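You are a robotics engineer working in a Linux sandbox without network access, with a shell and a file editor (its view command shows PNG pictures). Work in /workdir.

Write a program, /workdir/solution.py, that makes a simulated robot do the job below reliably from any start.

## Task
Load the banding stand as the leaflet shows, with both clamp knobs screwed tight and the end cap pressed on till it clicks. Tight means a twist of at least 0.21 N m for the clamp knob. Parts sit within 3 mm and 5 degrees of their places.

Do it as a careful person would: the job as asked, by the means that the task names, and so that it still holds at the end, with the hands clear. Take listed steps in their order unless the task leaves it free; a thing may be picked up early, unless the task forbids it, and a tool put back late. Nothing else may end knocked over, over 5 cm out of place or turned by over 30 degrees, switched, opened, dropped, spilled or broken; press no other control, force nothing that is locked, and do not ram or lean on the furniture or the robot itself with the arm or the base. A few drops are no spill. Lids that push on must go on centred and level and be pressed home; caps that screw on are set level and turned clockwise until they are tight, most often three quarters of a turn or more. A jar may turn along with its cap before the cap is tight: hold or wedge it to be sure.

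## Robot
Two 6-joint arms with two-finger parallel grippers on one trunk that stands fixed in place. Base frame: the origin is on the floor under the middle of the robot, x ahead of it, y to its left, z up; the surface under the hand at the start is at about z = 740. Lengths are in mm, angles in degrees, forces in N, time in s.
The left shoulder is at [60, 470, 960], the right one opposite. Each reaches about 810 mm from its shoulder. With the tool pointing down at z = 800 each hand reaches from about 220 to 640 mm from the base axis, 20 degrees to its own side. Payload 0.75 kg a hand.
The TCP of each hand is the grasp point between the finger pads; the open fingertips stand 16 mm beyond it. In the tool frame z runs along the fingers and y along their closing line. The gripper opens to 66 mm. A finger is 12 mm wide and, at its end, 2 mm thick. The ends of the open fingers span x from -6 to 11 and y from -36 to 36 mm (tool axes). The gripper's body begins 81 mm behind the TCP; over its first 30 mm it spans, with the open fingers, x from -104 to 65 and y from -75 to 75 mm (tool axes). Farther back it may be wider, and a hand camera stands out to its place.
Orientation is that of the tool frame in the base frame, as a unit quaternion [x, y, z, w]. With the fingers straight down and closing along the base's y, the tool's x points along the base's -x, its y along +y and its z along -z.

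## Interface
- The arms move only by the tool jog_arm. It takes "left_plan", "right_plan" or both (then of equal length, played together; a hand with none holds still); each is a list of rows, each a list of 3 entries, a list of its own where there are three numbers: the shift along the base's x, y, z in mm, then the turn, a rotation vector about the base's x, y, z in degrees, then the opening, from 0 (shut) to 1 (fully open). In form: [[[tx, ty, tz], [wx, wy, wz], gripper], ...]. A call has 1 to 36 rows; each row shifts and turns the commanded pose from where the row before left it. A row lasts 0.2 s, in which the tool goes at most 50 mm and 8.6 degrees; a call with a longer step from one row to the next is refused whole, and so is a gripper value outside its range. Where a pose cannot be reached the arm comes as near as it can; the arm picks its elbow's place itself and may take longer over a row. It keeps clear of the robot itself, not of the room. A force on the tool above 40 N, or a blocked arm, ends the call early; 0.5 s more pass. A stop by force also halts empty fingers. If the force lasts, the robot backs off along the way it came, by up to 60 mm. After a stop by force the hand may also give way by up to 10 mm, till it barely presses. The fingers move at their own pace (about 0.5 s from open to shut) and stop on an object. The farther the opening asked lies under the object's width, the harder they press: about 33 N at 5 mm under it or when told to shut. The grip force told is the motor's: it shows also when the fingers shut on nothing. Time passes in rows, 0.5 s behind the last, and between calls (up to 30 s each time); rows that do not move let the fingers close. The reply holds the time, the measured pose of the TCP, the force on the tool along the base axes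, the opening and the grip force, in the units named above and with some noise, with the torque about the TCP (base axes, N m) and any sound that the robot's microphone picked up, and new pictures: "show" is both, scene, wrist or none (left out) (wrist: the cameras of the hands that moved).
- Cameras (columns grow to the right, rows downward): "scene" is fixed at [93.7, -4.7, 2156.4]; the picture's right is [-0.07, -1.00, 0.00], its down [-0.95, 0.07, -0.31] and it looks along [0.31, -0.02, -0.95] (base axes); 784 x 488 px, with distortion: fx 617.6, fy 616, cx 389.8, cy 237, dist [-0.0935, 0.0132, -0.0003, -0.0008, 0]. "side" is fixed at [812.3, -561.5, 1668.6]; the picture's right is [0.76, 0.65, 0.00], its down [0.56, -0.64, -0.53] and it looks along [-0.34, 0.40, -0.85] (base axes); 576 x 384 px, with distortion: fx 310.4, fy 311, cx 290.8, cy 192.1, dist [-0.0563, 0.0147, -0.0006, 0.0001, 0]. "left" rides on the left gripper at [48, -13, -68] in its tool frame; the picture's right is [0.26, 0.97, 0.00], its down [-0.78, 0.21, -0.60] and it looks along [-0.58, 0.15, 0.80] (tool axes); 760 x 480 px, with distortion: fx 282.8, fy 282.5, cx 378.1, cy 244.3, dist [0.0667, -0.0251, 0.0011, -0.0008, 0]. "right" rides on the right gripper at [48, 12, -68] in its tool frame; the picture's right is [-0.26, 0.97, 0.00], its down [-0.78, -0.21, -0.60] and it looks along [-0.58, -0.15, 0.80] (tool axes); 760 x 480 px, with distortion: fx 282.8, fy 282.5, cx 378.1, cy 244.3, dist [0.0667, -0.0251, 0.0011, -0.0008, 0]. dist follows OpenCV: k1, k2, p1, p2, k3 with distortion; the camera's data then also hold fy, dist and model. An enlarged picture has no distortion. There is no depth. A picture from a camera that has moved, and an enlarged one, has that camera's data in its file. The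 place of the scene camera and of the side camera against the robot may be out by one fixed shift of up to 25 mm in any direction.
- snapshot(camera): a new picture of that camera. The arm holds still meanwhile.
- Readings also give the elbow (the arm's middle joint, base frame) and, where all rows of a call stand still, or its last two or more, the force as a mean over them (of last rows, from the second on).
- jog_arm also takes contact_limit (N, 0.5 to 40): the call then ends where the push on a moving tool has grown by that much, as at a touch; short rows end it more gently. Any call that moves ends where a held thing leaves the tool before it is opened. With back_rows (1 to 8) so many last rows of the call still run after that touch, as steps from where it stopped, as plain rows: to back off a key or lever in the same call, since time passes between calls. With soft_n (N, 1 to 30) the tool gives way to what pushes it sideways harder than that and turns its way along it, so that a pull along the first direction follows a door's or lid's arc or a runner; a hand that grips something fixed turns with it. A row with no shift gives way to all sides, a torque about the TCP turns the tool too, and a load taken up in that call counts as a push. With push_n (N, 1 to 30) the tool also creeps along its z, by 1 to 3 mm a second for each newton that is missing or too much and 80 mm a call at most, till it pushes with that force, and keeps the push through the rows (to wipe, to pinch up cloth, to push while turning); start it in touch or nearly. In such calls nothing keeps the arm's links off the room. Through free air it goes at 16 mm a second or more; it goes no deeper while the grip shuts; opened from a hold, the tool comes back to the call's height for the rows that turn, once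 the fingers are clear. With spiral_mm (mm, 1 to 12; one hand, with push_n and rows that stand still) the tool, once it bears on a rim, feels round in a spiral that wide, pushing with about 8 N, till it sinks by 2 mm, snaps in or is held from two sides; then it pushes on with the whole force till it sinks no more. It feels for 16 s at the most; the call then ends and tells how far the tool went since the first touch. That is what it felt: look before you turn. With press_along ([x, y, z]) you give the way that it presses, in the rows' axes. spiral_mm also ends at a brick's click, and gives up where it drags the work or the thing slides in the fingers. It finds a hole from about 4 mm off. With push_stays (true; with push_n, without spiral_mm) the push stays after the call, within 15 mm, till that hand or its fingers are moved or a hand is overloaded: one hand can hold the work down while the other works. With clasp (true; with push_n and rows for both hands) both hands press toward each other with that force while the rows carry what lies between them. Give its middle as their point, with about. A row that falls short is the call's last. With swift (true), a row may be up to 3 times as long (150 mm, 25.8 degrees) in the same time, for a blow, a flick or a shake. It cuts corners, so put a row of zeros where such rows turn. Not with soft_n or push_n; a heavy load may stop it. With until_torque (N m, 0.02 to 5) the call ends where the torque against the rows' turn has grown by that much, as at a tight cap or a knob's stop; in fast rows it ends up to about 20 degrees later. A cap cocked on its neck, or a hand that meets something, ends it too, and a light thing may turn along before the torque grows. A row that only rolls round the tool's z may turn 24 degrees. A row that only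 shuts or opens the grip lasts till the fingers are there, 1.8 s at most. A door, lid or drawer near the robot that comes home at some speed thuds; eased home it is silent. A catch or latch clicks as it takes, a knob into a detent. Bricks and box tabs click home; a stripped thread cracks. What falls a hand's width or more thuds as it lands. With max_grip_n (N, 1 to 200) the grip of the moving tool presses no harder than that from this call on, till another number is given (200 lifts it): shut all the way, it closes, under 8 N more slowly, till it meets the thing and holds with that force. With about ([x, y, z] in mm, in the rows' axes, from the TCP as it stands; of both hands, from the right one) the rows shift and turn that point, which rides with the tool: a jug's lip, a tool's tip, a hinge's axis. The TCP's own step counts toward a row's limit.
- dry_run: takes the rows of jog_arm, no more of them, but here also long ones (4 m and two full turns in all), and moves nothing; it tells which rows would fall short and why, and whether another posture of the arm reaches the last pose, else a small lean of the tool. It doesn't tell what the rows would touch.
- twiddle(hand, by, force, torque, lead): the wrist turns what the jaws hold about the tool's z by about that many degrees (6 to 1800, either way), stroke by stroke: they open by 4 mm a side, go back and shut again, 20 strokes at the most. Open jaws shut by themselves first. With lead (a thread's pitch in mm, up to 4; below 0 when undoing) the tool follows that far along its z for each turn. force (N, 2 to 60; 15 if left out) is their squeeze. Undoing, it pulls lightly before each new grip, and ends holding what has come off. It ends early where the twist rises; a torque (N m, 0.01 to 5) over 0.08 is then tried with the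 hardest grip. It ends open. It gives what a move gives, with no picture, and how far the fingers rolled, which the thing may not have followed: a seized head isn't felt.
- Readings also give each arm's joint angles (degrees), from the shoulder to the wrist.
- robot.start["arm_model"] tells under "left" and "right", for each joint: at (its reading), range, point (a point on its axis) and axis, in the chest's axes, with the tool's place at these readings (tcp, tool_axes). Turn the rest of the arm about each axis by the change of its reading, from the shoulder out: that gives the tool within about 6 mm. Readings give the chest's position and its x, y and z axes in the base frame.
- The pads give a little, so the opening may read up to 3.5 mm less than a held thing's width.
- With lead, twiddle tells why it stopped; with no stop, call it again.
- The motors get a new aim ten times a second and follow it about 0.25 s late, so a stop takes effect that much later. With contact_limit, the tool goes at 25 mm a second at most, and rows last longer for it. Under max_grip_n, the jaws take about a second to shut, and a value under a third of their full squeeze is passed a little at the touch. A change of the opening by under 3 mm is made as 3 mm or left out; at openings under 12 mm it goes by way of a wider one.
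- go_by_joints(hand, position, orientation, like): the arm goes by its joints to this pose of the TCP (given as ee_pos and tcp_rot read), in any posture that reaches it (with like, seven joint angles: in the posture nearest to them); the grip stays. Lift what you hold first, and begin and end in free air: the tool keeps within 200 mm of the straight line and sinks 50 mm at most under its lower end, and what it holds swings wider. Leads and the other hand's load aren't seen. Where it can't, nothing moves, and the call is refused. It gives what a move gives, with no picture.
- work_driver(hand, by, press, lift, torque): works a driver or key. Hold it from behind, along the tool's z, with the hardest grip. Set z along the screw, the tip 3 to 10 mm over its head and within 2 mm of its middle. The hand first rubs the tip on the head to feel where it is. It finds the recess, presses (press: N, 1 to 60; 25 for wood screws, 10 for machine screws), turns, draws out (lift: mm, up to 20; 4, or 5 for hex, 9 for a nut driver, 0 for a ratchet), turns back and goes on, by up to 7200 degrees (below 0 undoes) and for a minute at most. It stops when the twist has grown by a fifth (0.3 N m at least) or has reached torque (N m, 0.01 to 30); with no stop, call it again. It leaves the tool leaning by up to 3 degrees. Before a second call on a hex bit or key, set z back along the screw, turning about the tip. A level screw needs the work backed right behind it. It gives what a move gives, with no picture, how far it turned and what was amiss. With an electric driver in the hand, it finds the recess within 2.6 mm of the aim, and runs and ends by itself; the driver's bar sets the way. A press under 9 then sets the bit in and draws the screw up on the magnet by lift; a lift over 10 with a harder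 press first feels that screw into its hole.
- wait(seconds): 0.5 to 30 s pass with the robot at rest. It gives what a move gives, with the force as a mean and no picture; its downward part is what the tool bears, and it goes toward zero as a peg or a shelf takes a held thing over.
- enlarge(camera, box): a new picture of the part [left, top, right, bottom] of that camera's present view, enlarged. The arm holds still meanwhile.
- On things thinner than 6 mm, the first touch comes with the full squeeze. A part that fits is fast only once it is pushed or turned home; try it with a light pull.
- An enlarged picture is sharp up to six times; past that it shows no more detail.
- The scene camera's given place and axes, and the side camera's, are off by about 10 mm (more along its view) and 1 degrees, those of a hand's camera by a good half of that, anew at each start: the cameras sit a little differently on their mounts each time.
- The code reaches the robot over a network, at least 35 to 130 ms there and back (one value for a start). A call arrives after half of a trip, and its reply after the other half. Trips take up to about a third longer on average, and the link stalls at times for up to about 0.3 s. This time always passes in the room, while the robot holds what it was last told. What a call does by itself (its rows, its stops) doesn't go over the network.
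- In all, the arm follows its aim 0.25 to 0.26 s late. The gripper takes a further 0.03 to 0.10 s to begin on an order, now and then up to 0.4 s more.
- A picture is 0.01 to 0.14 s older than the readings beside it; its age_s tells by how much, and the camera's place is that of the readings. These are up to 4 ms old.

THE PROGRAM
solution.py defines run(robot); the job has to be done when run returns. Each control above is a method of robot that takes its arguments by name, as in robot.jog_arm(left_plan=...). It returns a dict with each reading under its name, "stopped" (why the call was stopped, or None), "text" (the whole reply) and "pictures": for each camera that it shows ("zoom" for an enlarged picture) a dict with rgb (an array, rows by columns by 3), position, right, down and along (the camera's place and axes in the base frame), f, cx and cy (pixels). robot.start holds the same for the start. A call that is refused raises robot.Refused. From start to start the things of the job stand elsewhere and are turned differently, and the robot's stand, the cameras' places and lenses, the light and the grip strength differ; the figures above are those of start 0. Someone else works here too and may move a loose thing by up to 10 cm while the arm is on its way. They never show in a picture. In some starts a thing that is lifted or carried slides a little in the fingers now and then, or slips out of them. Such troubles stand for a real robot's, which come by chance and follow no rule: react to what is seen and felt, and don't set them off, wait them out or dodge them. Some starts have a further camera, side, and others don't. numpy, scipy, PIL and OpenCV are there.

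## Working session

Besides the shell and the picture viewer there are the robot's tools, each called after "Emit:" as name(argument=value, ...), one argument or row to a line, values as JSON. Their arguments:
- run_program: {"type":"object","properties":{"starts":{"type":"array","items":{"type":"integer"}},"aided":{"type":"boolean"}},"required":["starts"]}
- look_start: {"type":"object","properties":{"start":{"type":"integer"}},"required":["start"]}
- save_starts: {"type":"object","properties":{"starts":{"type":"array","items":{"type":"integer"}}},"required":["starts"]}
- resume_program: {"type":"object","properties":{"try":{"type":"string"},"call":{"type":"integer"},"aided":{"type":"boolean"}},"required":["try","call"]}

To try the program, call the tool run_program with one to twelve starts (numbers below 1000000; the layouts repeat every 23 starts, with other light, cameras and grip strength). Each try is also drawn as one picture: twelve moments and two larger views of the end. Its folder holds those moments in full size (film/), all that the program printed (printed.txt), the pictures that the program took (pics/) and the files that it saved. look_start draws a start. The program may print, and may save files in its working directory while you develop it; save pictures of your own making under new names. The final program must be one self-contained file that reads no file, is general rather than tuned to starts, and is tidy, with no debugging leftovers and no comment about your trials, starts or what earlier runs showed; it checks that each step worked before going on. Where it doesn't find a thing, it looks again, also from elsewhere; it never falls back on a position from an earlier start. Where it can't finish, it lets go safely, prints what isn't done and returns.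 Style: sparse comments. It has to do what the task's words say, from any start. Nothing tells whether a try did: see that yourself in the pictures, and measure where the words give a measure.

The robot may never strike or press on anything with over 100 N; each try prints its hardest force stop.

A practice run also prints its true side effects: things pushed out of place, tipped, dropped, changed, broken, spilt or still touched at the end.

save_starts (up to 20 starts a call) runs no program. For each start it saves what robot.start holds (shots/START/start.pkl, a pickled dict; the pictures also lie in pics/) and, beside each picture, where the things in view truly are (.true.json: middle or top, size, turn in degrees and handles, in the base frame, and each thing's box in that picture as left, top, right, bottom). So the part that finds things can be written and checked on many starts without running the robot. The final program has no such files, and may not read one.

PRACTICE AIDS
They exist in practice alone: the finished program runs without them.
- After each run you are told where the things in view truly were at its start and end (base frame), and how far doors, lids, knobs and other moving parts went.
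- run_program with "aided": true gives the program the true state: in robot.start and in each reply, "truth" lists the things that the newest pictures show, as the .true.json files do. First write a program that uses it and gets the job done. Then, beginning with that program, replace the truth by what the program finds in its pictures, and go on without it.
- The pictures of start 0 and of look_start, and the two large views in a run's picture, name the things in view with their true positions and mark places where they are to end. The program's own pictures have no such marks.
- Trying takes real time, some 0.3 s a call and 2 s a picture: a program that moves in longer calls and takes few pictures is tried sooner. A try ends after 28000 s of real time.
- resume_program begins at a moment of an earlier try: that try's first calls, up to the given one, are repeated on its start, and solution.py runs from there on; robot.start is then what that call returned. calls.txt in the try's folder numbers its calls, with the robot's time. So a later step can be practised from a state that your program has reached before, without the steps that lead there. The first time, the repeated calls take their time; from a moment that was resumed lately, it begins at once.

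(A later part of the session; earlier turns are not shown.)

Emit:
run_program(
  starts=[6010,6002],
  aided=true,
)

```text
start 6010: the program ran to its end; ended at 1205 s after 713 calls; force stops 0; side effects: none; picture: runs/049_start6010/film.png
truly, at the start (base frame, mm): stand base middle [532.0, -124.0, 813.0], turned -83.0 degrees; brake disc middle [466.0, 129.0, 752.0], turned -74.0 degrees; yellow hub middle [491.0, -587.0, 759.0], turned 62.0 degrees; bundling film reel middle [502.0, 327.0, 798.0], turned -74.0 degrees; blue hub middle [441.0, 215.0, 760.0], turned -74.0 degrees; guide roller middle [552.0, 154.0, 798.0], turned -74.0 degrees; spacer sleeve middle [461.0, -347.0, 763.0], turned -114.0 degrees; green hub middle [404.0, 320.0, 764.0], turned -139.0 degrees; paper band roll middle [633.0, -544.0, 763.0], turned -80.0 degrees; keeper disc middle [476.0, -417.0, 752.0], turned -161.0 degrees; clamp knob middle [527.0, 241.0, 755.0], turned 106.0 degrees; clamp knob middle [536.0, -336.0, 755.0], turned -130.0 degrees; end cap middle [628.0, -329.0, 755.0], turned 48.0 degrees; hub board middle [484.0, 228.0, 753.0], turned -74.0 degrees; hub board middle [559.0, -443.0, 753.0], turned -83.0 degrees
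truly, at the end (base frame, mm): stand base middle [532.0, -124.0, 813.0], turned -84.0 degrees; brake disc middle [521.0, -25.0, 758.0], turned 179.0 degrees; yellow hub middle [521.0, -24.0, 774.0], turned -179.0 degrees; bundling film reel middle [521.0, -23.0, 820.0], turned 3.0 degrees; blue hub middle [521.0, -24.0, 866.0], turned -171.0 degrees; guide roller middle [532.0, -124.0, 804.0], turned -114.0 degrees; spacer sleeve middle [543.0, -223.0, 769.0], turned 165.0 degrees; green hub middle [543.0, -223.0, 800.0], turned 134.0 degrees; paper band roll middle [544.0, -224.0, 807.0], turned -60.0 degrees; keeper disc middle [543.0, -223.0, 826.0], turned 169.0 degrees; clamp knob middle [521.0, -24.0, 885.0], turned -106.0 degrees; clamp knob middle [543.0, -223.0, 837.0], turned 55.0 degrees; end cap middle [532.0, -124.0, 862.0], turned 11.0 degrees; hub board middle [484.0, 228.0, 753.0], turned -74.0 degrees; hub board middle [559.0, -443.0, 753.0], turned -84.0 degrees
Trying again: the green hub slipped out of the fingers.
Trying again: the guide roller slipped out of the fingers.
The stand is loaded, the end cap has clicked and both knobs are tight.

start 6002: the program ran to its end; ended at 803 s after 473 calls; force stops 0; side effects: none; picture: runs/049_start6002/film.png
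truly, at the start (base frame, mm): stand base middle [538.0, -80.0, 813.0], turned -93.0 degrees; brake disc middle [493.0, 161.0, 752.0], turned -94.0 degrees; yellow hub middle [461.0, -541.0, 760.0], turned 168.0 degrees; bundling film reel middle [591.0, 371.0, 798.0], turned 7.0 degrees; blue hub middle [500.0, 251.0, 760.0], turned -94.0 degrees; guide roller middle [583.0, 155.0, 798.0], turned -94.0 degrees; spacer sleeve middle [590.0, -480.0, 763.0], turned 69.0 degrees; green hub middle [446.0, 394.0, 761.0], turned -168.0 degrees; paper band roll middle [569.0, -550.0, 761.0], turned 175.0 degrees; keeper disc middle [490.0, -401.0, 752.0], turned -174.0 degrees; clamp knob middle [590.0, 244.0, 755.0], turned 86.0 degrees; clamp knob middle [415.0, -439.0, 753.0], turned -59.0 degrees; end cap middle [602.0, -337.0, 749.0], turned 105.0 degrees; hub board middle [509.0, -415.0, 753.0], turned -85.0 degrees; hub board middle [545.0, 248.0, 753.0], turned -94.0 degrees
truly, at the end (base frame, mm): stand base middle [538.0, -80.0, 813.0], turned -93.0 degrees; brake disc middle [543.0, 20.0, 758.0], turned -174.0 degrees; yellow hub middle [544.0, 20.0, 774.0], turned -53.0 degrees; bundling film reel middle [545.0, 19.0, 820.0], turned 7.0 degrees; blue hub middle [544.0, 20.0, 866.0], turned -144.0 degrees; guide roller middle [538.0, -79.0, 804.0], turned -145.0 degrees; spacer sleeve middle [534.0, -179.0, 769.0], turned 109.0 degrees; green hub middle [534.0, -180.0, 800.0], turned 131.0 degrees; paper band roll middle [534.0, -179.0, 807.0], turned -106.0 degrees; keeper disc middle [533.0, -180.0, 826.0], turned -146.0 degrees; clamp knob middle [590.0, 244.0, 755.0], turned 86.0 degrees; clamp knob middle [414.0, -439.0, 752.0], turned -59.0 degrees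; end cap middle [538.0, -80.0, 863.0], turned -118.0 degrees; hub board middle [509.0, -415.0, 753.0], turned -85.0 degrees
Trying again: the end cap does not go onto its post.
Cannot finish: enough. Not done: end cap, clamp knob, clamp knob.
```

```bash
cd /workdir && awk '/CHECKPOINT film reel/{f=1} /CHECKPOINT guide roller/{f=0} f' runs/049_start6010/out.txt | cut -c1-170 | head -120
```

```text
210 ==== CHECKPOINT film reel t None cpu 34
210 plan film reel left 5.0 direct tilt 0 (1.9, 43, [-2, 40, 85, -42, 76, 126]) (1.1, 43, [-49, 49, 64, 15, 26, -20])
213 confirm film reel 0.83 [-0.5  0.1 -0.4] 0.3 [100, 96]
215 confirm film reel 0.81 [-0.   0.2  0.5] 0.1 [100, 97]
216 close_in [-0.7  0.4  0.8] [ 0.5 -0.2  1.4]
217 width 54.9 56
219 confirm film reel 0.73 [-0.7  0.3  0.1] 0.9 [94, 100]
219 viewpoint [-20.3  93.9   0. ] 0.91
221 confirm film reel 0.6 [ 1.  -0.3 -0.1] 1.4 [84, 100]
221 confirm  0.57 [ 0.2  1.6 -0.2] 0.0 [100, 99]
222 confirm tip 0.66 [0.5 0.  0.1] 0.0 [100, 96]
223 home 0 [0.5 1.4 0.5]
224 home 1 [-0.3  0.1 -0.9]
225 lower 0.0 [0.9 0.1 0.4] [ 1.3 -0.5  0.5] 53.6
225 entry [ 0.7  0.1 -3.6]
225 entry [ 0.7  0.1 -3.6]
225 entered [ 0.7  0.1 -3.6] [ 1.3 -0.5  0.5]
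226 lower 0.0 [1.1 0.5 0.4] [ 0.4 -0.4  1.1] 53.6
227 lower 0.0 [-0.1  0.9 -1.2] [-0.2 -0.6  0.2] 53.6
228 lower 0.0 [-0.2  2.1 -0.8] [0.8 0.  0. ] 53.6
229 lower 0.0 [ 0.1  1.4 -2.5] [-0.3 -0.6  0.6] 53.6
230 lower 0.0 [ 0.4  0.9 -1.6] [ 1.4 -1.2  0.5] 53.6
231 lower 0.0 [0.1 0.7 0.3] [-1.5  0.5  1.4] 53.6
235 confirm  0.62 [-0.5 -0.  -0. ] 0.0 [100, 96]
235 confirm film reel 0.8 [ 0.3  0.2 -1.5] 0.7 [100, 94, 96, 95]
235 ==== CHECKPOINT film reel t None cpu 36
235 seated [ 1.2  1.2 -1.5] 0.8
```

```bash
cd /workdir && awk '/CHECKPOINT end cap/{f=1} f' runs/049_start6002/out.txt | cut -c1-150 | head -210
```

```text
294 ==== CHECKPOINT end cap t None cpu 51
294 plan end cap right 16.6 [ 390. -220.  749.] tilt 89 (4.2, 10, [9, 55, 60, 11, 65, -10]) (0.3, 0, [37, 33, 105, 0, 42, -53])
297 confirm end cap 0.61 [-0.1  0.3 -0. ] 2.7 [100, 96, 53, 84]
299 confirm end cap 0.72 [ 0.3 -0.3 -0.2] 1.4 [100, 96, 44, 86]
300 close_in [-0.2 -1.8  0.3] [1.2 0.6 0.9]
301 width 16.8 18
303 confirm end cap 0.98 [ 0.2 -0.1 -0.5] 0.5 [100, 96]
305 confirm end cap 0.99 [-0.  -0.   0.1] 0.0 [100, 96]
307 lower 0.0 [ 0.  -0.7  1.5] [-2.1 -2.   5.5] 16.8
310 ==== CHECKPOINT end cap t 517.8 cpu 59
316 LOOK_FOR end cap 230 3 0.78 (array([ 392. , -221.7,  749.2]), 88)
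322 LOOK_FOR end cap 130 3 0.5 (array([ 391.4, -222.3,  747.5]), 0)
322 plan end cap right 3.2 direct tilt 0 (0.3, 18, [44, 30, 115, -31, 28, 80]) (0.9, 18, [40, 47, 55, -3, 61, 11])
324 confirm end cap 0.47 [ 0.6 -0.4  0. ] 0.0 [100, 97, 90, 94]
326 confirm end cap 0.45 [0.5 0.  0.1] 0.0 [100, 77, 86, 99]
327 close_in [ 0.5  0.9 -0.1] [-1.5 -1.4  1.7]
328 width 14.4 18
330 confirm end cap 0.32 [ 2.9  0.  -6.7] 1.5 [94, 100]
330 confirm end cap 0.56 [-1.   0.   1.5] 0.1 [100, 95]
330 REFIT 2.6536179933199193
330 viewpoint [ 0. 18. 15.] 1.43
332 confirm end cap 0.55 [-0.1 -0.2  0.2] 0.1 [100, 98]
332 confirm  0.67 [ 0.2 -1.7  0. ] 0.0 [100, 96]
333 confirm tip 0.91 [-0.2  0.1  0.1] 0.0 [100, 96]
334 home 0 [ 0.1 -1.1 -0.8]
335 home 1 [ 0.1 -0.7  0. ]
336 lower 0.0 [0.5 0.8 5.8] [-2.1 -1.1 11.2] 14.4
336 entry [0.7 0.1 1.9]
337 entry [2.6 1.  2.1]
338 entered [2.8 1.3 2.1] [1.5 1.3 2.4]
339 viewpoint [-0. 18. 15.] 1.43
341 confirm end cap 0.61 [-0.1 -0.1  0.4] 0.3 [100, 99]
341 confirm  0.67 [0.3 0.1 0.1] 0.0 [100, 96]
342 confirm tip 0.94 [-0.2  0.1  0.1] 0.0 [100, 96]
343 home 0 [ 0.6 -0.7  0.1]
344 home 1 [ 1.  -0.3  0.4]
345 home 2 [-0.5 -0.3 -0.4]
346 lower 0.0 [0.3 0.4 5.3] [-1.1 -1.  10.3] 14.1
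346 entry [-0.1  0.1  1.4]
347 entry [1.5 1.8 1.9]
348 entered [1.  2.3 1.8] [7.2 6.2 0.5]
349 viewpoint [-0. 18. 15.] 1.43
351 confirm end cap 0.56 [-0.   0.1  0.1] 0.4 [100, 99]
351 confirm  0.69 [-0.2  0.  -0.1] 0.0 [100, 96]
352 confirm tip 0.94 [-0.2  0.1  0.1] 0.0 [100, 96]
353 home 0 [ 0.5 -0.1  0.1]
354 lower 0.0 [0.5 0.3 5.1] [-1.5 -0.7 12.3] 14.1
354 entry [1.1 0.2 1.1]
355 entry [1.9 1.2 1.5]
356 entered [2.2 1.6 1.6] [4.1 3.9 3.2]
357 viewpoint [-0.1 18.  15. ] 1.43
359 confirm end cap 0.61 [ 1.3 -0.  -4.2] 0.7 [100, 100]
359 confirm  0.68 [0.1 0.1 0. ] 0.0 [100, 96]
360 confirm tip 0.95 [-0.3  0.   0.1] 0.0 [100, 96]
361 home 0 [ 1.2 -0.6  2.6]
362 home 1 [ 0.4 -0.1  2.5]
363 home 2 [-0.1  0.3  2.9]
364 home 3 [ 1.6 -0.3  2.7]
365 home 4 [0.1 0.2 2.8]
366 home 5 [0.4 0.1 2.8]
367 home 6 [0.3 0.9 2.3]
368 lower 0.0 [1.2 0.7 9.1] [-4.  -3.  18.2] 14.1
368 entry [1.6 1.6 5.2]
369 entry [2.5 2.6 5.6]
370 entered [2.8 2.9 5.7] [3.6 4.1 7.4]
371 viewpoint [-0. 18. 15.] 1.43
373 confirm end cap 0.64 [-0.1 -0.2  0.2] 0.5 [100, 94]
373 confirm  0.67 [-0.2 -0.2  0. ] 0.0 [100, 96]
374 confirm tip 0.93 [-0.2  0.1  0.1] 0.0 [100, 96]
375 home 0 [ 0.3 -1.1  2.3]
376 home 1 [1.1 0.2 2. ]
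377 home 2 [1.5 0.  2.1]
378 home 3 [ 0.8 -0.5  2.1]
379 home 4 [ 0.6 -1.7  2.3]
380 home 5 [ 0.6 -0.   2. ]
381 lower 0.0 [1.1 0.9 8.7] [-4.5 -3.4 17.2] 14.1
381 entry [1.8 0.9 4.8]
382 entry [3.  1.8 5.3]
383 entered [3.  2.5 5.4] [4.7 4.6 7. ]
384 viewpoint [ 0. 18. 15.] 1.43
386 confirm end cap 0.65 [-0.1 -0.   0.3] 0.1 [100, 91]
386 confirm  0.66 [ 0.2  0.  -0.1] 0.0 [100, 96]
387 confirm tip 0.94 [-0.2  0.1  0.1] 0.0 [100, 96]
388 home 0 [ 0.3 -0.9  1.8]
389 home 1 [-0.1 -1.   2. ]
390 home 2 [1.5 0.2 1.7]
391 home 3 [ 0.1 -0.3  1.7]
392 lower 0.0 [1.2 0.9 8.4] [-5.1 -2.8 15.3] 14.1
392 entry [1.4 0.7 4.5]
393 entry [3.1 2.1 4.9]
394 entered [3.1 2.4 4.9] [2.8 3.7 7.2]
395 viewpoint [ 0. 18. 15.] 1.43
397 confirm end cap 0.61 [-0.1 -0.   0.2] 0.1 [100, 93]
397 confirm  0.68 [-0.2 -0.1 -0.1] 0.0 [100, 96]
398 confirm tip 0.94 [-0.2  0.1  0.1] 0.0 [100, 96]
399 home 0 [0.7 0.3 1.7]
400 home 1 [0.7 0.3 1.6]
401 home 2 [ 0.6 -0.1  1.7]
402 lower 0.0 [1.2 1.  8.7] [-3.1 -2.2 14. ] 14.1
402 entry [1.9 1.1 4.8]
403 entry [2.5 1.6 5.1]
404 entered [2.5 1.7 4.9] [4.9 3.8 6.6]
405 TROUBLE the end cap does not go onto its post
409 lower 0.0 [-1.4  1.   2.4] [-3.6 -5.9 10.1] 14.1
413 ==== CHECKPOINT end cap t 701.3 cpu 75
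419 LOOK_FOR end cap 230 3 0.68 (array([320.4, -97. , 749.1]), 90)
425 LOOK_FOR end cap 130 3 0.77 (array([319.9, -97.2, 749.6]), 90)
425 plan end cap right 12.8 [ 390. -220.  749.] tilt 90 (0.4, 0, [55, 38, 94, 1, 48, -91]) (0.3, 0, [37, 33, 105, 0, 42, -53])
427 confirm end cap 0.66 [-0.3 -0.2 -0.3] 0.4 [100, 96, 53, 80]
429 confirm end cap 0.85 [-0.3  0.  -0.1] 0.4 [100, 96, 31, 78]
430 close_in [-0.7 -1.2 -0.8] [-0.4 -0.7  0.4]
431 width 16.8 18
433 confirm end cap 0.99 [-0.3 -0.1 -0.3] 0.5 [100, 96]
435 confirm end cap 0.97 [ 0. -0. -0.] 0.1 [100, 96]
437 lower 0.0 [0.1 0.3 1.4] [-2.5 -1.6  3.6] 16.8
440 ==== CHECKPOINT end cap t 744.5 cpu 84
446 LOOK_FOR end cap 230 3 0.75 (array([ 390.8, -220.4,  748.9]), 90)
452 LOOK_FOR end cap 130 3 0.82 (array([ 390.4, -220. ,  749.4]), 90)
452 plan end cap right 9.3 direct tilt 90 (5.1, 47, [51, 58, 69, -27, 92, -30]) (2.2, 43, [30, 38, 80, 48, 37, -73])
454 confirm end cap 0.84 [-0.1 -0.2 -0.5] 1.2 [100, 96, 58, 97]
456 confirm end cap 0.85 [-0.2 -0.1 -0.3] 0.2 [100, 96, 39, 86]
457 close_in [-0.1  0.7  1.1] [-3.4 -4.6  4.5]
458 width 16.8 18
460 confirm end cap 0.96 [-0.3 -0.1 -0.2] 0.4 [100, 96]
460 viewpoint [0. 0. 0.] 1.29
462 confirm end cap 0.92 [-0.3 -0.2  1.1] 0.8 [100, 96]
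462 confirm  0.59 [0.  1.6 0. ] 0.0 [85, 100]
463 confirm tip 0.87 [0.6 0.1 0.3] 0.0 [100, 96]
464 home 0 [1.  0.3 1.1]
465 home 1 [0.1 0.4 0.3]
466 lower 0.0 [0.6 0.4 3.3] [-1.3 -1.7  3.8] 16.8
466 entry [ 0.8  0.9 -0.6]
467 entry [ 0.6 -0.1 -5.2]
467 entered [ 0.6 -0.1 -5.2] [ 5.3  2.2 -1. ]
468 lower 0.0 [0.3 0.1 1. ] [-2.9 -2.2  1.9] 16.8
472 confirm  0.68 [-0.4 -0.5 -0.2] 0.0 [100, 97]
472 confirm end cap 0.95 [-0.3 -0.2 -0.3] 0.2 [100, 96, 97, 95]
472 ==== CHECKPOINT end cap t None cpu 92
472 TROUBLE enough
473 END t 802.9 cpu 92
```

```bash
cd /workdir && grep -E "CHECKPOINT|seated|TROUBLE|plan |LOOK" runs/049_start6010/out.txt | cut -c1-140 | head -90; cat runs/048_start6010/pics/$(ls runs/048_start6010/pics | grep json | tail -1); ls runs/048_start6010/pics | grep png | tr '\n' ' ' | cut -c1-3500
```

```text
57 ==== CHECKPOINT spacer sleeve t None cpu 19
57 plan spacer sleeve right 2.5 direct tilt 0 (0.3, 10, [13, 31, 106, 15, 42, -88]) (0.1, 10, [28, 45, 75, -4, 50, 21])
79 ==== CHECKPOINT spacer sleeve t None cpu 22
79 seated [-0.8 -0.4  1.3] 0.2
79 ==== CHECKPOINT brake disc t None cpu 22
79 plan brake disc left 5.0 direct tilt 0 (1.6, 37, [-54, 58, 62, 37, 74, -118]) (1.4, 37, [-47, 59, 58, -4, 27, 6])
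105 ==== CHECKPOINT brake disc t None cpu 23
105 seated [-0.2  0.3  0.1] 0.2
105 ==== CHECKPOINT green hub t None cpu 23
105 plan green hub left 4.3 [326.   4. 756.] tilt 0 (0.2, 10, [-26, 23, 122, 10, 27, -35]) (0.0, 10, [-61, 46, 78, 0, 47, 0])
112 TROUBLE the green hub slipped out of the fingers
115 ==== CHECKPOINT green hub t 195.4 cpu 26
121 LOOK_FOR green hub 230 3 0.79 (array([398.8, 319. , 764.1]), 0)
127 LOOK_FOR green hub 130 3 0.77 (array([398.8, 319. , 764.3]), 0)
127 plan green hub left 4.3 [326.   4. 756.] tilt 0 (0.2, 10, [-27, 22, 122, 10, 27, -35]) (0.0, 10, [-61, 46, 78, 0, 47, 0])
142 ==== CHECKPOINT green hub t 234.1 cpu 29
142 plan green hub right 2.1 direct tilt 0 (0.0, 18, [61, 43, 85, -1, 35, 1]) (0.1, 18, [27, 37, 85, 1, 40, -4])
164 ==== CHECKPOINT green hub t None cpu 30
164 seated [-0.  -0.8  0.5] 0.2
164 ==== CHECKPOINT yellow hub t None cpu 30
164 plan yellow hub right 3.7 direct tilt 14 (0.7, 23, [-5, 36, 99, -32, 48, 105]) (1.1, 37, [50, 52, 68, -35, 32, 55])
190 ==== CHECKPOINT yellow hub t None cpu 32
190 seated [-1.1 -0.3  0.5] 0.3
190 ==== CHECKPOINT paper roll t None cpu 32
190 plan paper roll right 2.7 direct tilt 0 (0.1, 18, [-8, 48, 73, 4, 41, -11]) (0.6, 18, [28, 37, 84, -4, 41, 11])
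210 ==== CHECKPOINT paper roll t None cpu 34
210 seated [ 0.3 -0.3 -1.3] 0.2
210 ==== CHECKPOINT film reel t None cpu 34
210 plan film reel left 5.0 direct tilt 0 (1.9, 43, [-2, 40, 85, -42, 76, 126]) (1.1, 43, [-49, 49, 64, 15, 26, -20])
235 ==== CHECKPOINT film reel t None cpu 36
235 seated [ 1.2  1.2 -1.5] 0.8
235 ==== CHECKPOINT guide roller t None cpu 36
235 plan guide roller left 4.2 [326.   4. 790.] tilt 0 (0.0, 18, [-33, 43, 69, 2, 50, -4]) (0.0, 18, [-61, 35, 85, 0, 42, -1])
251 ==== CHECKPOINT guide roller t 399.4 cpu 38
251 plan guide roller right 2.1 direct tilt 0 (0.0, 18, [61, 36, 83, -1, 43, 1]) (0.1, 18, [36, 42, 68, 1, 51, -4])
268 TROUBLE the guide roller slipped out of the fingers
270 ==== CHECKPOINT guide roller t 430.3 cpu 40
276 LOOK_ON_POST 3 0.91 (array([ 0.4, -0.7,  0.7]), 0)
276 seated [ 0.4 -0.7  0.7] 0.1
276 ==== CHECKPOINT keeper disc t None cpu 41
276 plan keeper disc right 3.3 direct tilt 0 (0.2, 10, [3, 31, 107, 14, 39, -78]) (1.1, 10, [27, 39, 74, 3, 57, -15])
295 ==== CHECKPOINT keeper disc t None cpu 44
295 seated [-0.5  0.3  0.2] 0.4
295 ==== CHECKPOINT blue hub t None cpu 44
295 plan blue hub left 5.2 direct tilt 0 (1.6, 37, [-50, 43, 92, 42, 61, -126]) (1.7, 37, [-47, 49, 55, -3, 39, 5])
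316 ==== CHECKPOINT blue hub t None cpu 46
316 seated [ 1.3 -0.9 -0.8] 0.1
316 ==== CHECKPOINT end cap t None cpu 46
316 plan end cap right 3.6 direct tilt 0 (0.7, 18, [8, 58, 54, 19, 64, -79]) (0.9, 18, [36, 40, 66, 1, 55, -4])
338 ==== CHECKPOINT end cap t None cpu 49
338 seated [ 0.3  0.5 -0.9] 0.3
350 ==== CHECKPOINT end cap t None cpu 50
350 seated [ 0.5 -0.4 -1.2] 0.2
350 ==== CHECKPOINT clamp knob t None cpu 50
350 plan clamp knob right 3.9 direct tilt 0 (0.3, 10, [12, 42, 84, 12, 52, -85]) (1.6, 10, [27, 38, 73, 0, 58, -3])
372 ==== CHECKPOINT clamp knob t None cpu 54
372 seated [-0.7 -1.   4.1] 0.1
489 ==== CHECKPOINT clamp knob t None cpu 57
489 seated [ 0.2  0.  -1.3] 0.5
489 ==== CHECKPOINT clamp knob t None cpu 57
489 plan clamp knob left 5.7 direct tilt 0 (1.4, 37, [-40, 50, 78, 43, 61, -115]) (2.3, 37, [-49, 48, 53, 8, 42, -13])
511 ==== CHECKPOINT clamp knob t None cpu 60
511 seated [-0.5 -0.9  5.9] 0.4
712 ==== CHECKPOINT clamp knob t None cpu 68
712 seated [-0.  -0.6 -0.2] 0.3
{"position": [438.0, -105.9, 980.3], "right": [-0.593, 0.7874, 0.1685], "down": [0.3338, 0.0499, 0.9413], "along": [0.7328, 0.6145, -0.2925], "f": 282.8, "cx": 378.1, "cy": 244.3, "fy": 282.5, "dist": [0.0667, -0.0251, 0.0011, -0.0008, 0], "model": "radial", "age_s": 0.013}000_left.png 000_right.png 000_scene.png 000_side.png 001_left.png 002_right.png 007_left.png 010_left.png 012_left.png 015_left.png 017_left.png 020_left.png 022_left.png 025_left.png 027_left.png 030_left.png 032_left.png 035_left.png 037_left.png 041_right.png 044_right.png 046_right.png 049_right.png 051_right.png 054_right.png 056_right.png 059_right.png 061_right.png 064_right.png 066_right.png 069_right.png 071_right.png 074_right.png 076_right.png 081_right.png 083_right.png 084_zoom.png 097_right.png 101_left.png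 103_left.png 108_left.png 110_left.png 112_zoom.png 126_left.png 129_left.png 131_left.png 135_left.png 138_left.png 147_right.png 149_right.png 154_right.png 160_right.png 163_right.png 165_right.png 168_left.png 171_left.png 173_left.png 177_right.png 179_right.png 183_right.png 185_right.png 186_zoom.png 196_right.png 198_right.png 201_right.png 205_right.png 207_right.png 208_zoom.png 224_right.png 227_right.png 229_right.png 233_right.png 235_right.png 236_zoom.png 247_right.png 250_left.png 252_left.png 257_left.png 259_left.png 260_zoom.png 276_left.png 279_right.png 282_right.png 286_right.png 288_right.png 289_zoom.png 304_right.png 306_right.png 308_right.png 313_right.png 315_right.png 316_zoom.png 328_right.png 330_right.png 332_right.png 337_right.png 339_right.png 340_zoom.png 354_right.png 356_right.png 358_right.png 362_right.png 364_right.png 365_zoom.png 378_right.png 380_right.png 382_right.png 386_right.png 388_right.png 389_zoom.png 403_right.png 405_right.png 407_right.png 411_right.png 413_right.png 414_zoom.png 428_right.png 430_right.png 432_right.png 436_right.png 438_right.png 439_zoom.png 452_right.png 454_right.png 456_right.png 460_right.png 462_right.png 463_zoom.png 476_right.png 478_right.png 480_right.png 484_right.png 486_right.png 487_zoom.png 500_right.png 502_right.png 504_right.png 508_right.png 510_right.png 511_zoom.png 525_right.png 527_right.png 529_right.png 533_right.png 535_right.png 536_zoom.png 551_right.png 553_right.png 555_right.png 559_right.png 561_right.png 562_zoom.png 575_right.png 577_right.png 579_right.png 584_right.png 586_right.png 587_zoom.png 599_right.png 601_right.png 603_right.png 607_right.png 609_right.png 610_zoom.png 623_right.png 625_right.png 627_right.png 631_right.png 633_right.png 634_zoom.png 646_right.png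 649_right.png 651_right.png 655_right.png 657_right.png 658_zoom.png 670_right.png 672_right.png 674_right.png 678_right.png 681_right.png 682_zoom.png 697_right.png 699_right.png 701_right.png 705_right.png 707_right.png 708_zoom.png 721_right.png 723_right.png 725_right.png 729_right.png 731_right.png 732_zoom.png 745_right.png 747_right.png 749_right.png 753_right.png 756_right.png 757_zoom.png 769_right.png 771_right.png 773_right.png 777_right.png 779_right.png 780_zoom.png 793_right.png 795_right.png 797_right.png 802_right.png 804_right.png 805_zoom.png 817_right.png 819_right.png 821_right.png 825_right.png 827_right.png 828_zoom.png 842_right.png 
```

```bash
cd /workdir && cat lib/d_arm.py; cat mont.py
```

```text
# ---------------------------------------------------------------- arm control

PLAY, PLAY_UNDER_LOAD = np.array([0.09, 0.03, 0.42, 0.18, 0.19, 0.19]), np.array([0, 0.78, 0, 0, 0, 0])
SAG = np.array([0.0, 1.25, 0.7, 6.0, 3.2, 0.0])
STIFFNESS = np.array([3.0, 5.2, 6.3, 0.8, 1.9, 0.15])  # N m per degree
LEAST_STEP = np.array([0.08, 0.1, 0.15, 0.3, 0.2, 0.3])
RUN_UP = np.array([0.5, 1.0, 1.4, 1.5, 1.6, 1.5])


def gravity_load(side, q, beyond_wrist=70.0):
    """The lever, in half metres, of a downward force about each joint."""
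    elbow, wrist, _ = arm_frames(side, q)
    mass = apply(wrist, [beyond_wrist, 0, 0])
    axes = [UP, elbow[:3, 1], elbow[:3, 1], elbow[:3, 0], (wrist @ turn(x=-q[5]))[:3, 1], UP]
    pivots = [SHOULDER[side], SHOULDER[side], elbow[:3, 3]] + [wrist[:3, 3]] * 3
    return (np.cross(UP, mass - pivots) * axes).sum(1) / 500


def swing(start, end, pace=1.0):
    count = max(1, math.ceil(np.max(np.abs(end - start) / [3.5, 3.5, 5, 7, 7, 7]) / pace))
    return [start + (end - start) * (i + 1) / count for i in range(count)]


def within_limits(q):
    return q is not None and np.all((q > JOINT_LOW) & (q < JOINT_HIGH))


class Arm:
    """Works in true joint angles and allows for misreadings, sag and friction."""

    def __init__(self, robot, side):
        self.robot, self.side = robot, side
        self.offset = Unknown([2, 1, 1, 4, 3, 4])
        self.flex = Unknown([0.01, 0.4, 0.6, 1.5, 1.5, 0.01])
        self.footing = Unknown([3, 3, 4, 0.4, 0.4])
        self.errors = [self.offset, self.flex, self.footing]
        self.eye = Unknown([8, 8, 8, 0.6, 0.6, 0.6])
        self.play = np.zeros(6)
        self.opening, self.span, self.level, self.clicked = FULL_OPENING, 0.0, 110.0, False
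        self.held = self.view = None
        self.note(robot.start)
        self.aim, self.landings = self.command_for(self.q), 0
        picture = robot.snapshot(camera=side)["pictures"][side]
        self.mount = inverse(forward(side, self.reading)) @ camera_pose(picture)

    def note(self, reply):
        key = self.side + "_"
        tool = shift(*reply[key + "ee_pos"])
        tool[:3, :3] = Rotation.from_quat(reply[key + "tcp_rot"]).as_matrix()
        self.reading = solve_joints(self.side, tool, reply[key + "joint angles"][5] < 0)
        self.width = reply[key + "width"]
        self.force = np.array(reply[key + "contact_force"])
        self.torque = np.array(reply[key + "wrist_torque"])
        self.clicked |= any(sound in (reply.get("heard") or "") for sound in ("snap", "click"))

    def misreading(self, q):
        return self.offset.x + self.flex.x * gravity_load(self.side, q)

    @property
    def q(self):
        return self.reading + self.misreading(self.reading)

    @property
    def tool(self):
        return self.forward(self.q)

    def base(self):
        return shift(*self.footing.x[:3]) @ turn_about(SHOULDER[self.side], [*self.footing.x[3:], 0])

    def forward(self, q):
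        return self.base() @ forward(self.side, q)

    def solve(self, tool):
        return solve_joints(self.side, inverse(self.base()) @ tool)

    def lens(self):
        return shift(*self.eye.x[:3]) @ self.mount @ turn(*self.eye.x[3:])

    def command_for(self, q):
        return forward(self.side, q - self.misreading(q) - SAG * gravity_load(self.side, q) + self.play)

    def rows_to(self, goal):
        move, spin = step_between(self.aim, goal)
        count = max(1, math.ceil(max(norm(move) / 48, norm(spin) / 8.3)))
        self.aim = goal
        return [[(move / count).tolist(), (spin / count).tolist(), self.opening / FULL_OPENING]] * count

    def follow(self, path, rest=0, touching=False, **options):
        """Runs along joint poses; returns why it was stopped, if it was."""
        rows, before = [], self.q
        idle = np.abs(np.array([before, *path]) - before).max(0) < LEAST_STEP
        path = [np.where(idle, before, q) for q in path]
        for last, q in zip([before] + path, path):
            play = (PLAY + PLAY_UNDER_LOAD * gravity_load(self.side, q)) * np.where(idle, 0.3, 1)
            self.play = np.clip(self.play + 8 * (q - last), -play, play)
            rows += self.rows_to(self.command_for(q))
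        rows += self.rows_to(self.aim) * rest
        for first in range(0, len(rows), 36):
            reply = self.robot.jog_arm(**{self.side + "_plan": rows[first:first + 36]}, show="none", **options)
            self.note(reply)
            if reply.get("heard"): log("HEARD", reply["heard"])  #D
            if reply["stopped"]:
                break
        if reply["stopped"]:
            self.aim, self.landings = self.command_for(self.q), 0
            log("STOP", reply["stopped"][:100])  #D
        elif not touching:
            self.aim = blend(self.aim, self.command_for(self.q), max(0.35, 1 / (1.3 + self.landings)))
            self.landings += 1
        if self.held and not self.grasps():
            raise Trouble(f"the {self.held.name} slipped out of the fingers")
        return reply["stopped"]

    def grasps(self):
        return -6 < self.width - self.span < 3.5

    def pushing(self, q, force):
        return q + force * 0.5 * gravity_load(self.side, q, HAND) / STIFFNESS

    def move(self, path, rest=0):
        if self.follow(path, rest):
            raise Astray("the arm was stopped on its way")

    def grip(self, span):
        self.opening, self.span = 0.0, span
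        self.follow([], rest=1, touching=True)

    def release(self, opening):
        """Takes the strain off the arm, then opens the fingers."""
        self.follow([self.q], touching=True)
        self.opening = min(opening, FULL_OPENING)
        self.follow([], rest=1, touching=True)

    def look(self):
        self.view = View(self, self.robot.snapshot(camera=self.side)["pictures"][self.side])
        return self.view

    def magnify(self, view, point, times):
        half = view.size / (2 * times)
        middle = np.clip(view.project(point), half, view.size - half)
        frame = [int(edge) for edge in (*middle - half, *middle + half)]
        return View(self, self.robot.enlarge(camera=self.side, box=frame)["pictures"]["zoom"])

    def line(self, goal, pace=20.0, start=None):
        start = self.tool if start is None else start
        move, spin = step_between(start, goal)
        count = max(1, math.ceil(max(norm(move) / pace, norm(spin) / 6)))
        return self.through([blend(start, goal, (i + 1) / count) for i in range(count)])

    def through(self, tools):
        path = [self.solve(tool) for tool in tools]
        if any(q is None for q in path):
            raise Trouble("a pose is out of reach")
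        return path

    def raised(self, q, height):
        tool = self.forward(q)
        rise = max(0.0, height - tool[2, 3])
        straight = self.solve(shift(z=rise) @ tool)
        if within_limits(straight) and np.abs(straight - q).max() < 60:
            return straight
        return q - np.array([0, 1, 0, 0, 0, 0]) * rise / norm((tool[:3, 3] - SHOULDER[self.side])[:2]) / DEG

    def run_up(self, goal):
        """A path to a pose on which every joint arrives moving as it will when the hand goes further down."""
        q, above = self.through([goal, shift(z=12) @ goal])
        way = q - above
        way = np.where(way < -0.01, -1, 1) * np.maximum(np.abs(way), RUN_UP)
        return swing(self.q, q - way, 0.4) + [q - way * share for share in (1, 0.6, 0.25, 0)]


import sys,glob,numpy as np,cv2
from PIL import Image
from devlog import load
def mont(ims,cols,out='/workdir/v/a.png',scale=1):
    ims=[cv2.resize(i,None,fx=scale,fy=scale,interpolation=cv2.INTER_AREA) if scale!=1 else i for i in ims]
    ims=[i if i.ndim==3 else np.dstack([i]*3) for i in ims]
    w=max(i.shape[1] for i in ims);h=max(i.shape[0] for i in ims)
    M=np.zeros((h*((len(ims)+cols-1)//cols),w*cols,3),np.uint8)
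    for k,i in enumerate(ims): M[k//cols*h:k//cols*h+i.shape[0],k%cols*w:k%cols*w+i.shape[1]]=i
    Image.fromarray(M).save(out)
if __name__=='__main__':
    d,a,b,sl,cols,sc=sys.argv[1:7]; ims=[]
    for f in sorted(glob.glob(d+'/log/*')):
        n=int(f[-8:-4])
        if int(a)<=n<=int(b):
            for c,p in load(f)[2]['pictures'].items():
                im=np.ascontiguousarray(p['rgb'] if c in('scene','side') else p['rgb'][::-1,::-1]); cv2.putText(im,f'{n}{c[0]}',(5,470),0,1.3,(255,0,255),3); ims.append(im)
    print(len(ims)); mont(eval('ims['+sl+']'),int(cols),scale=float(sc))
```

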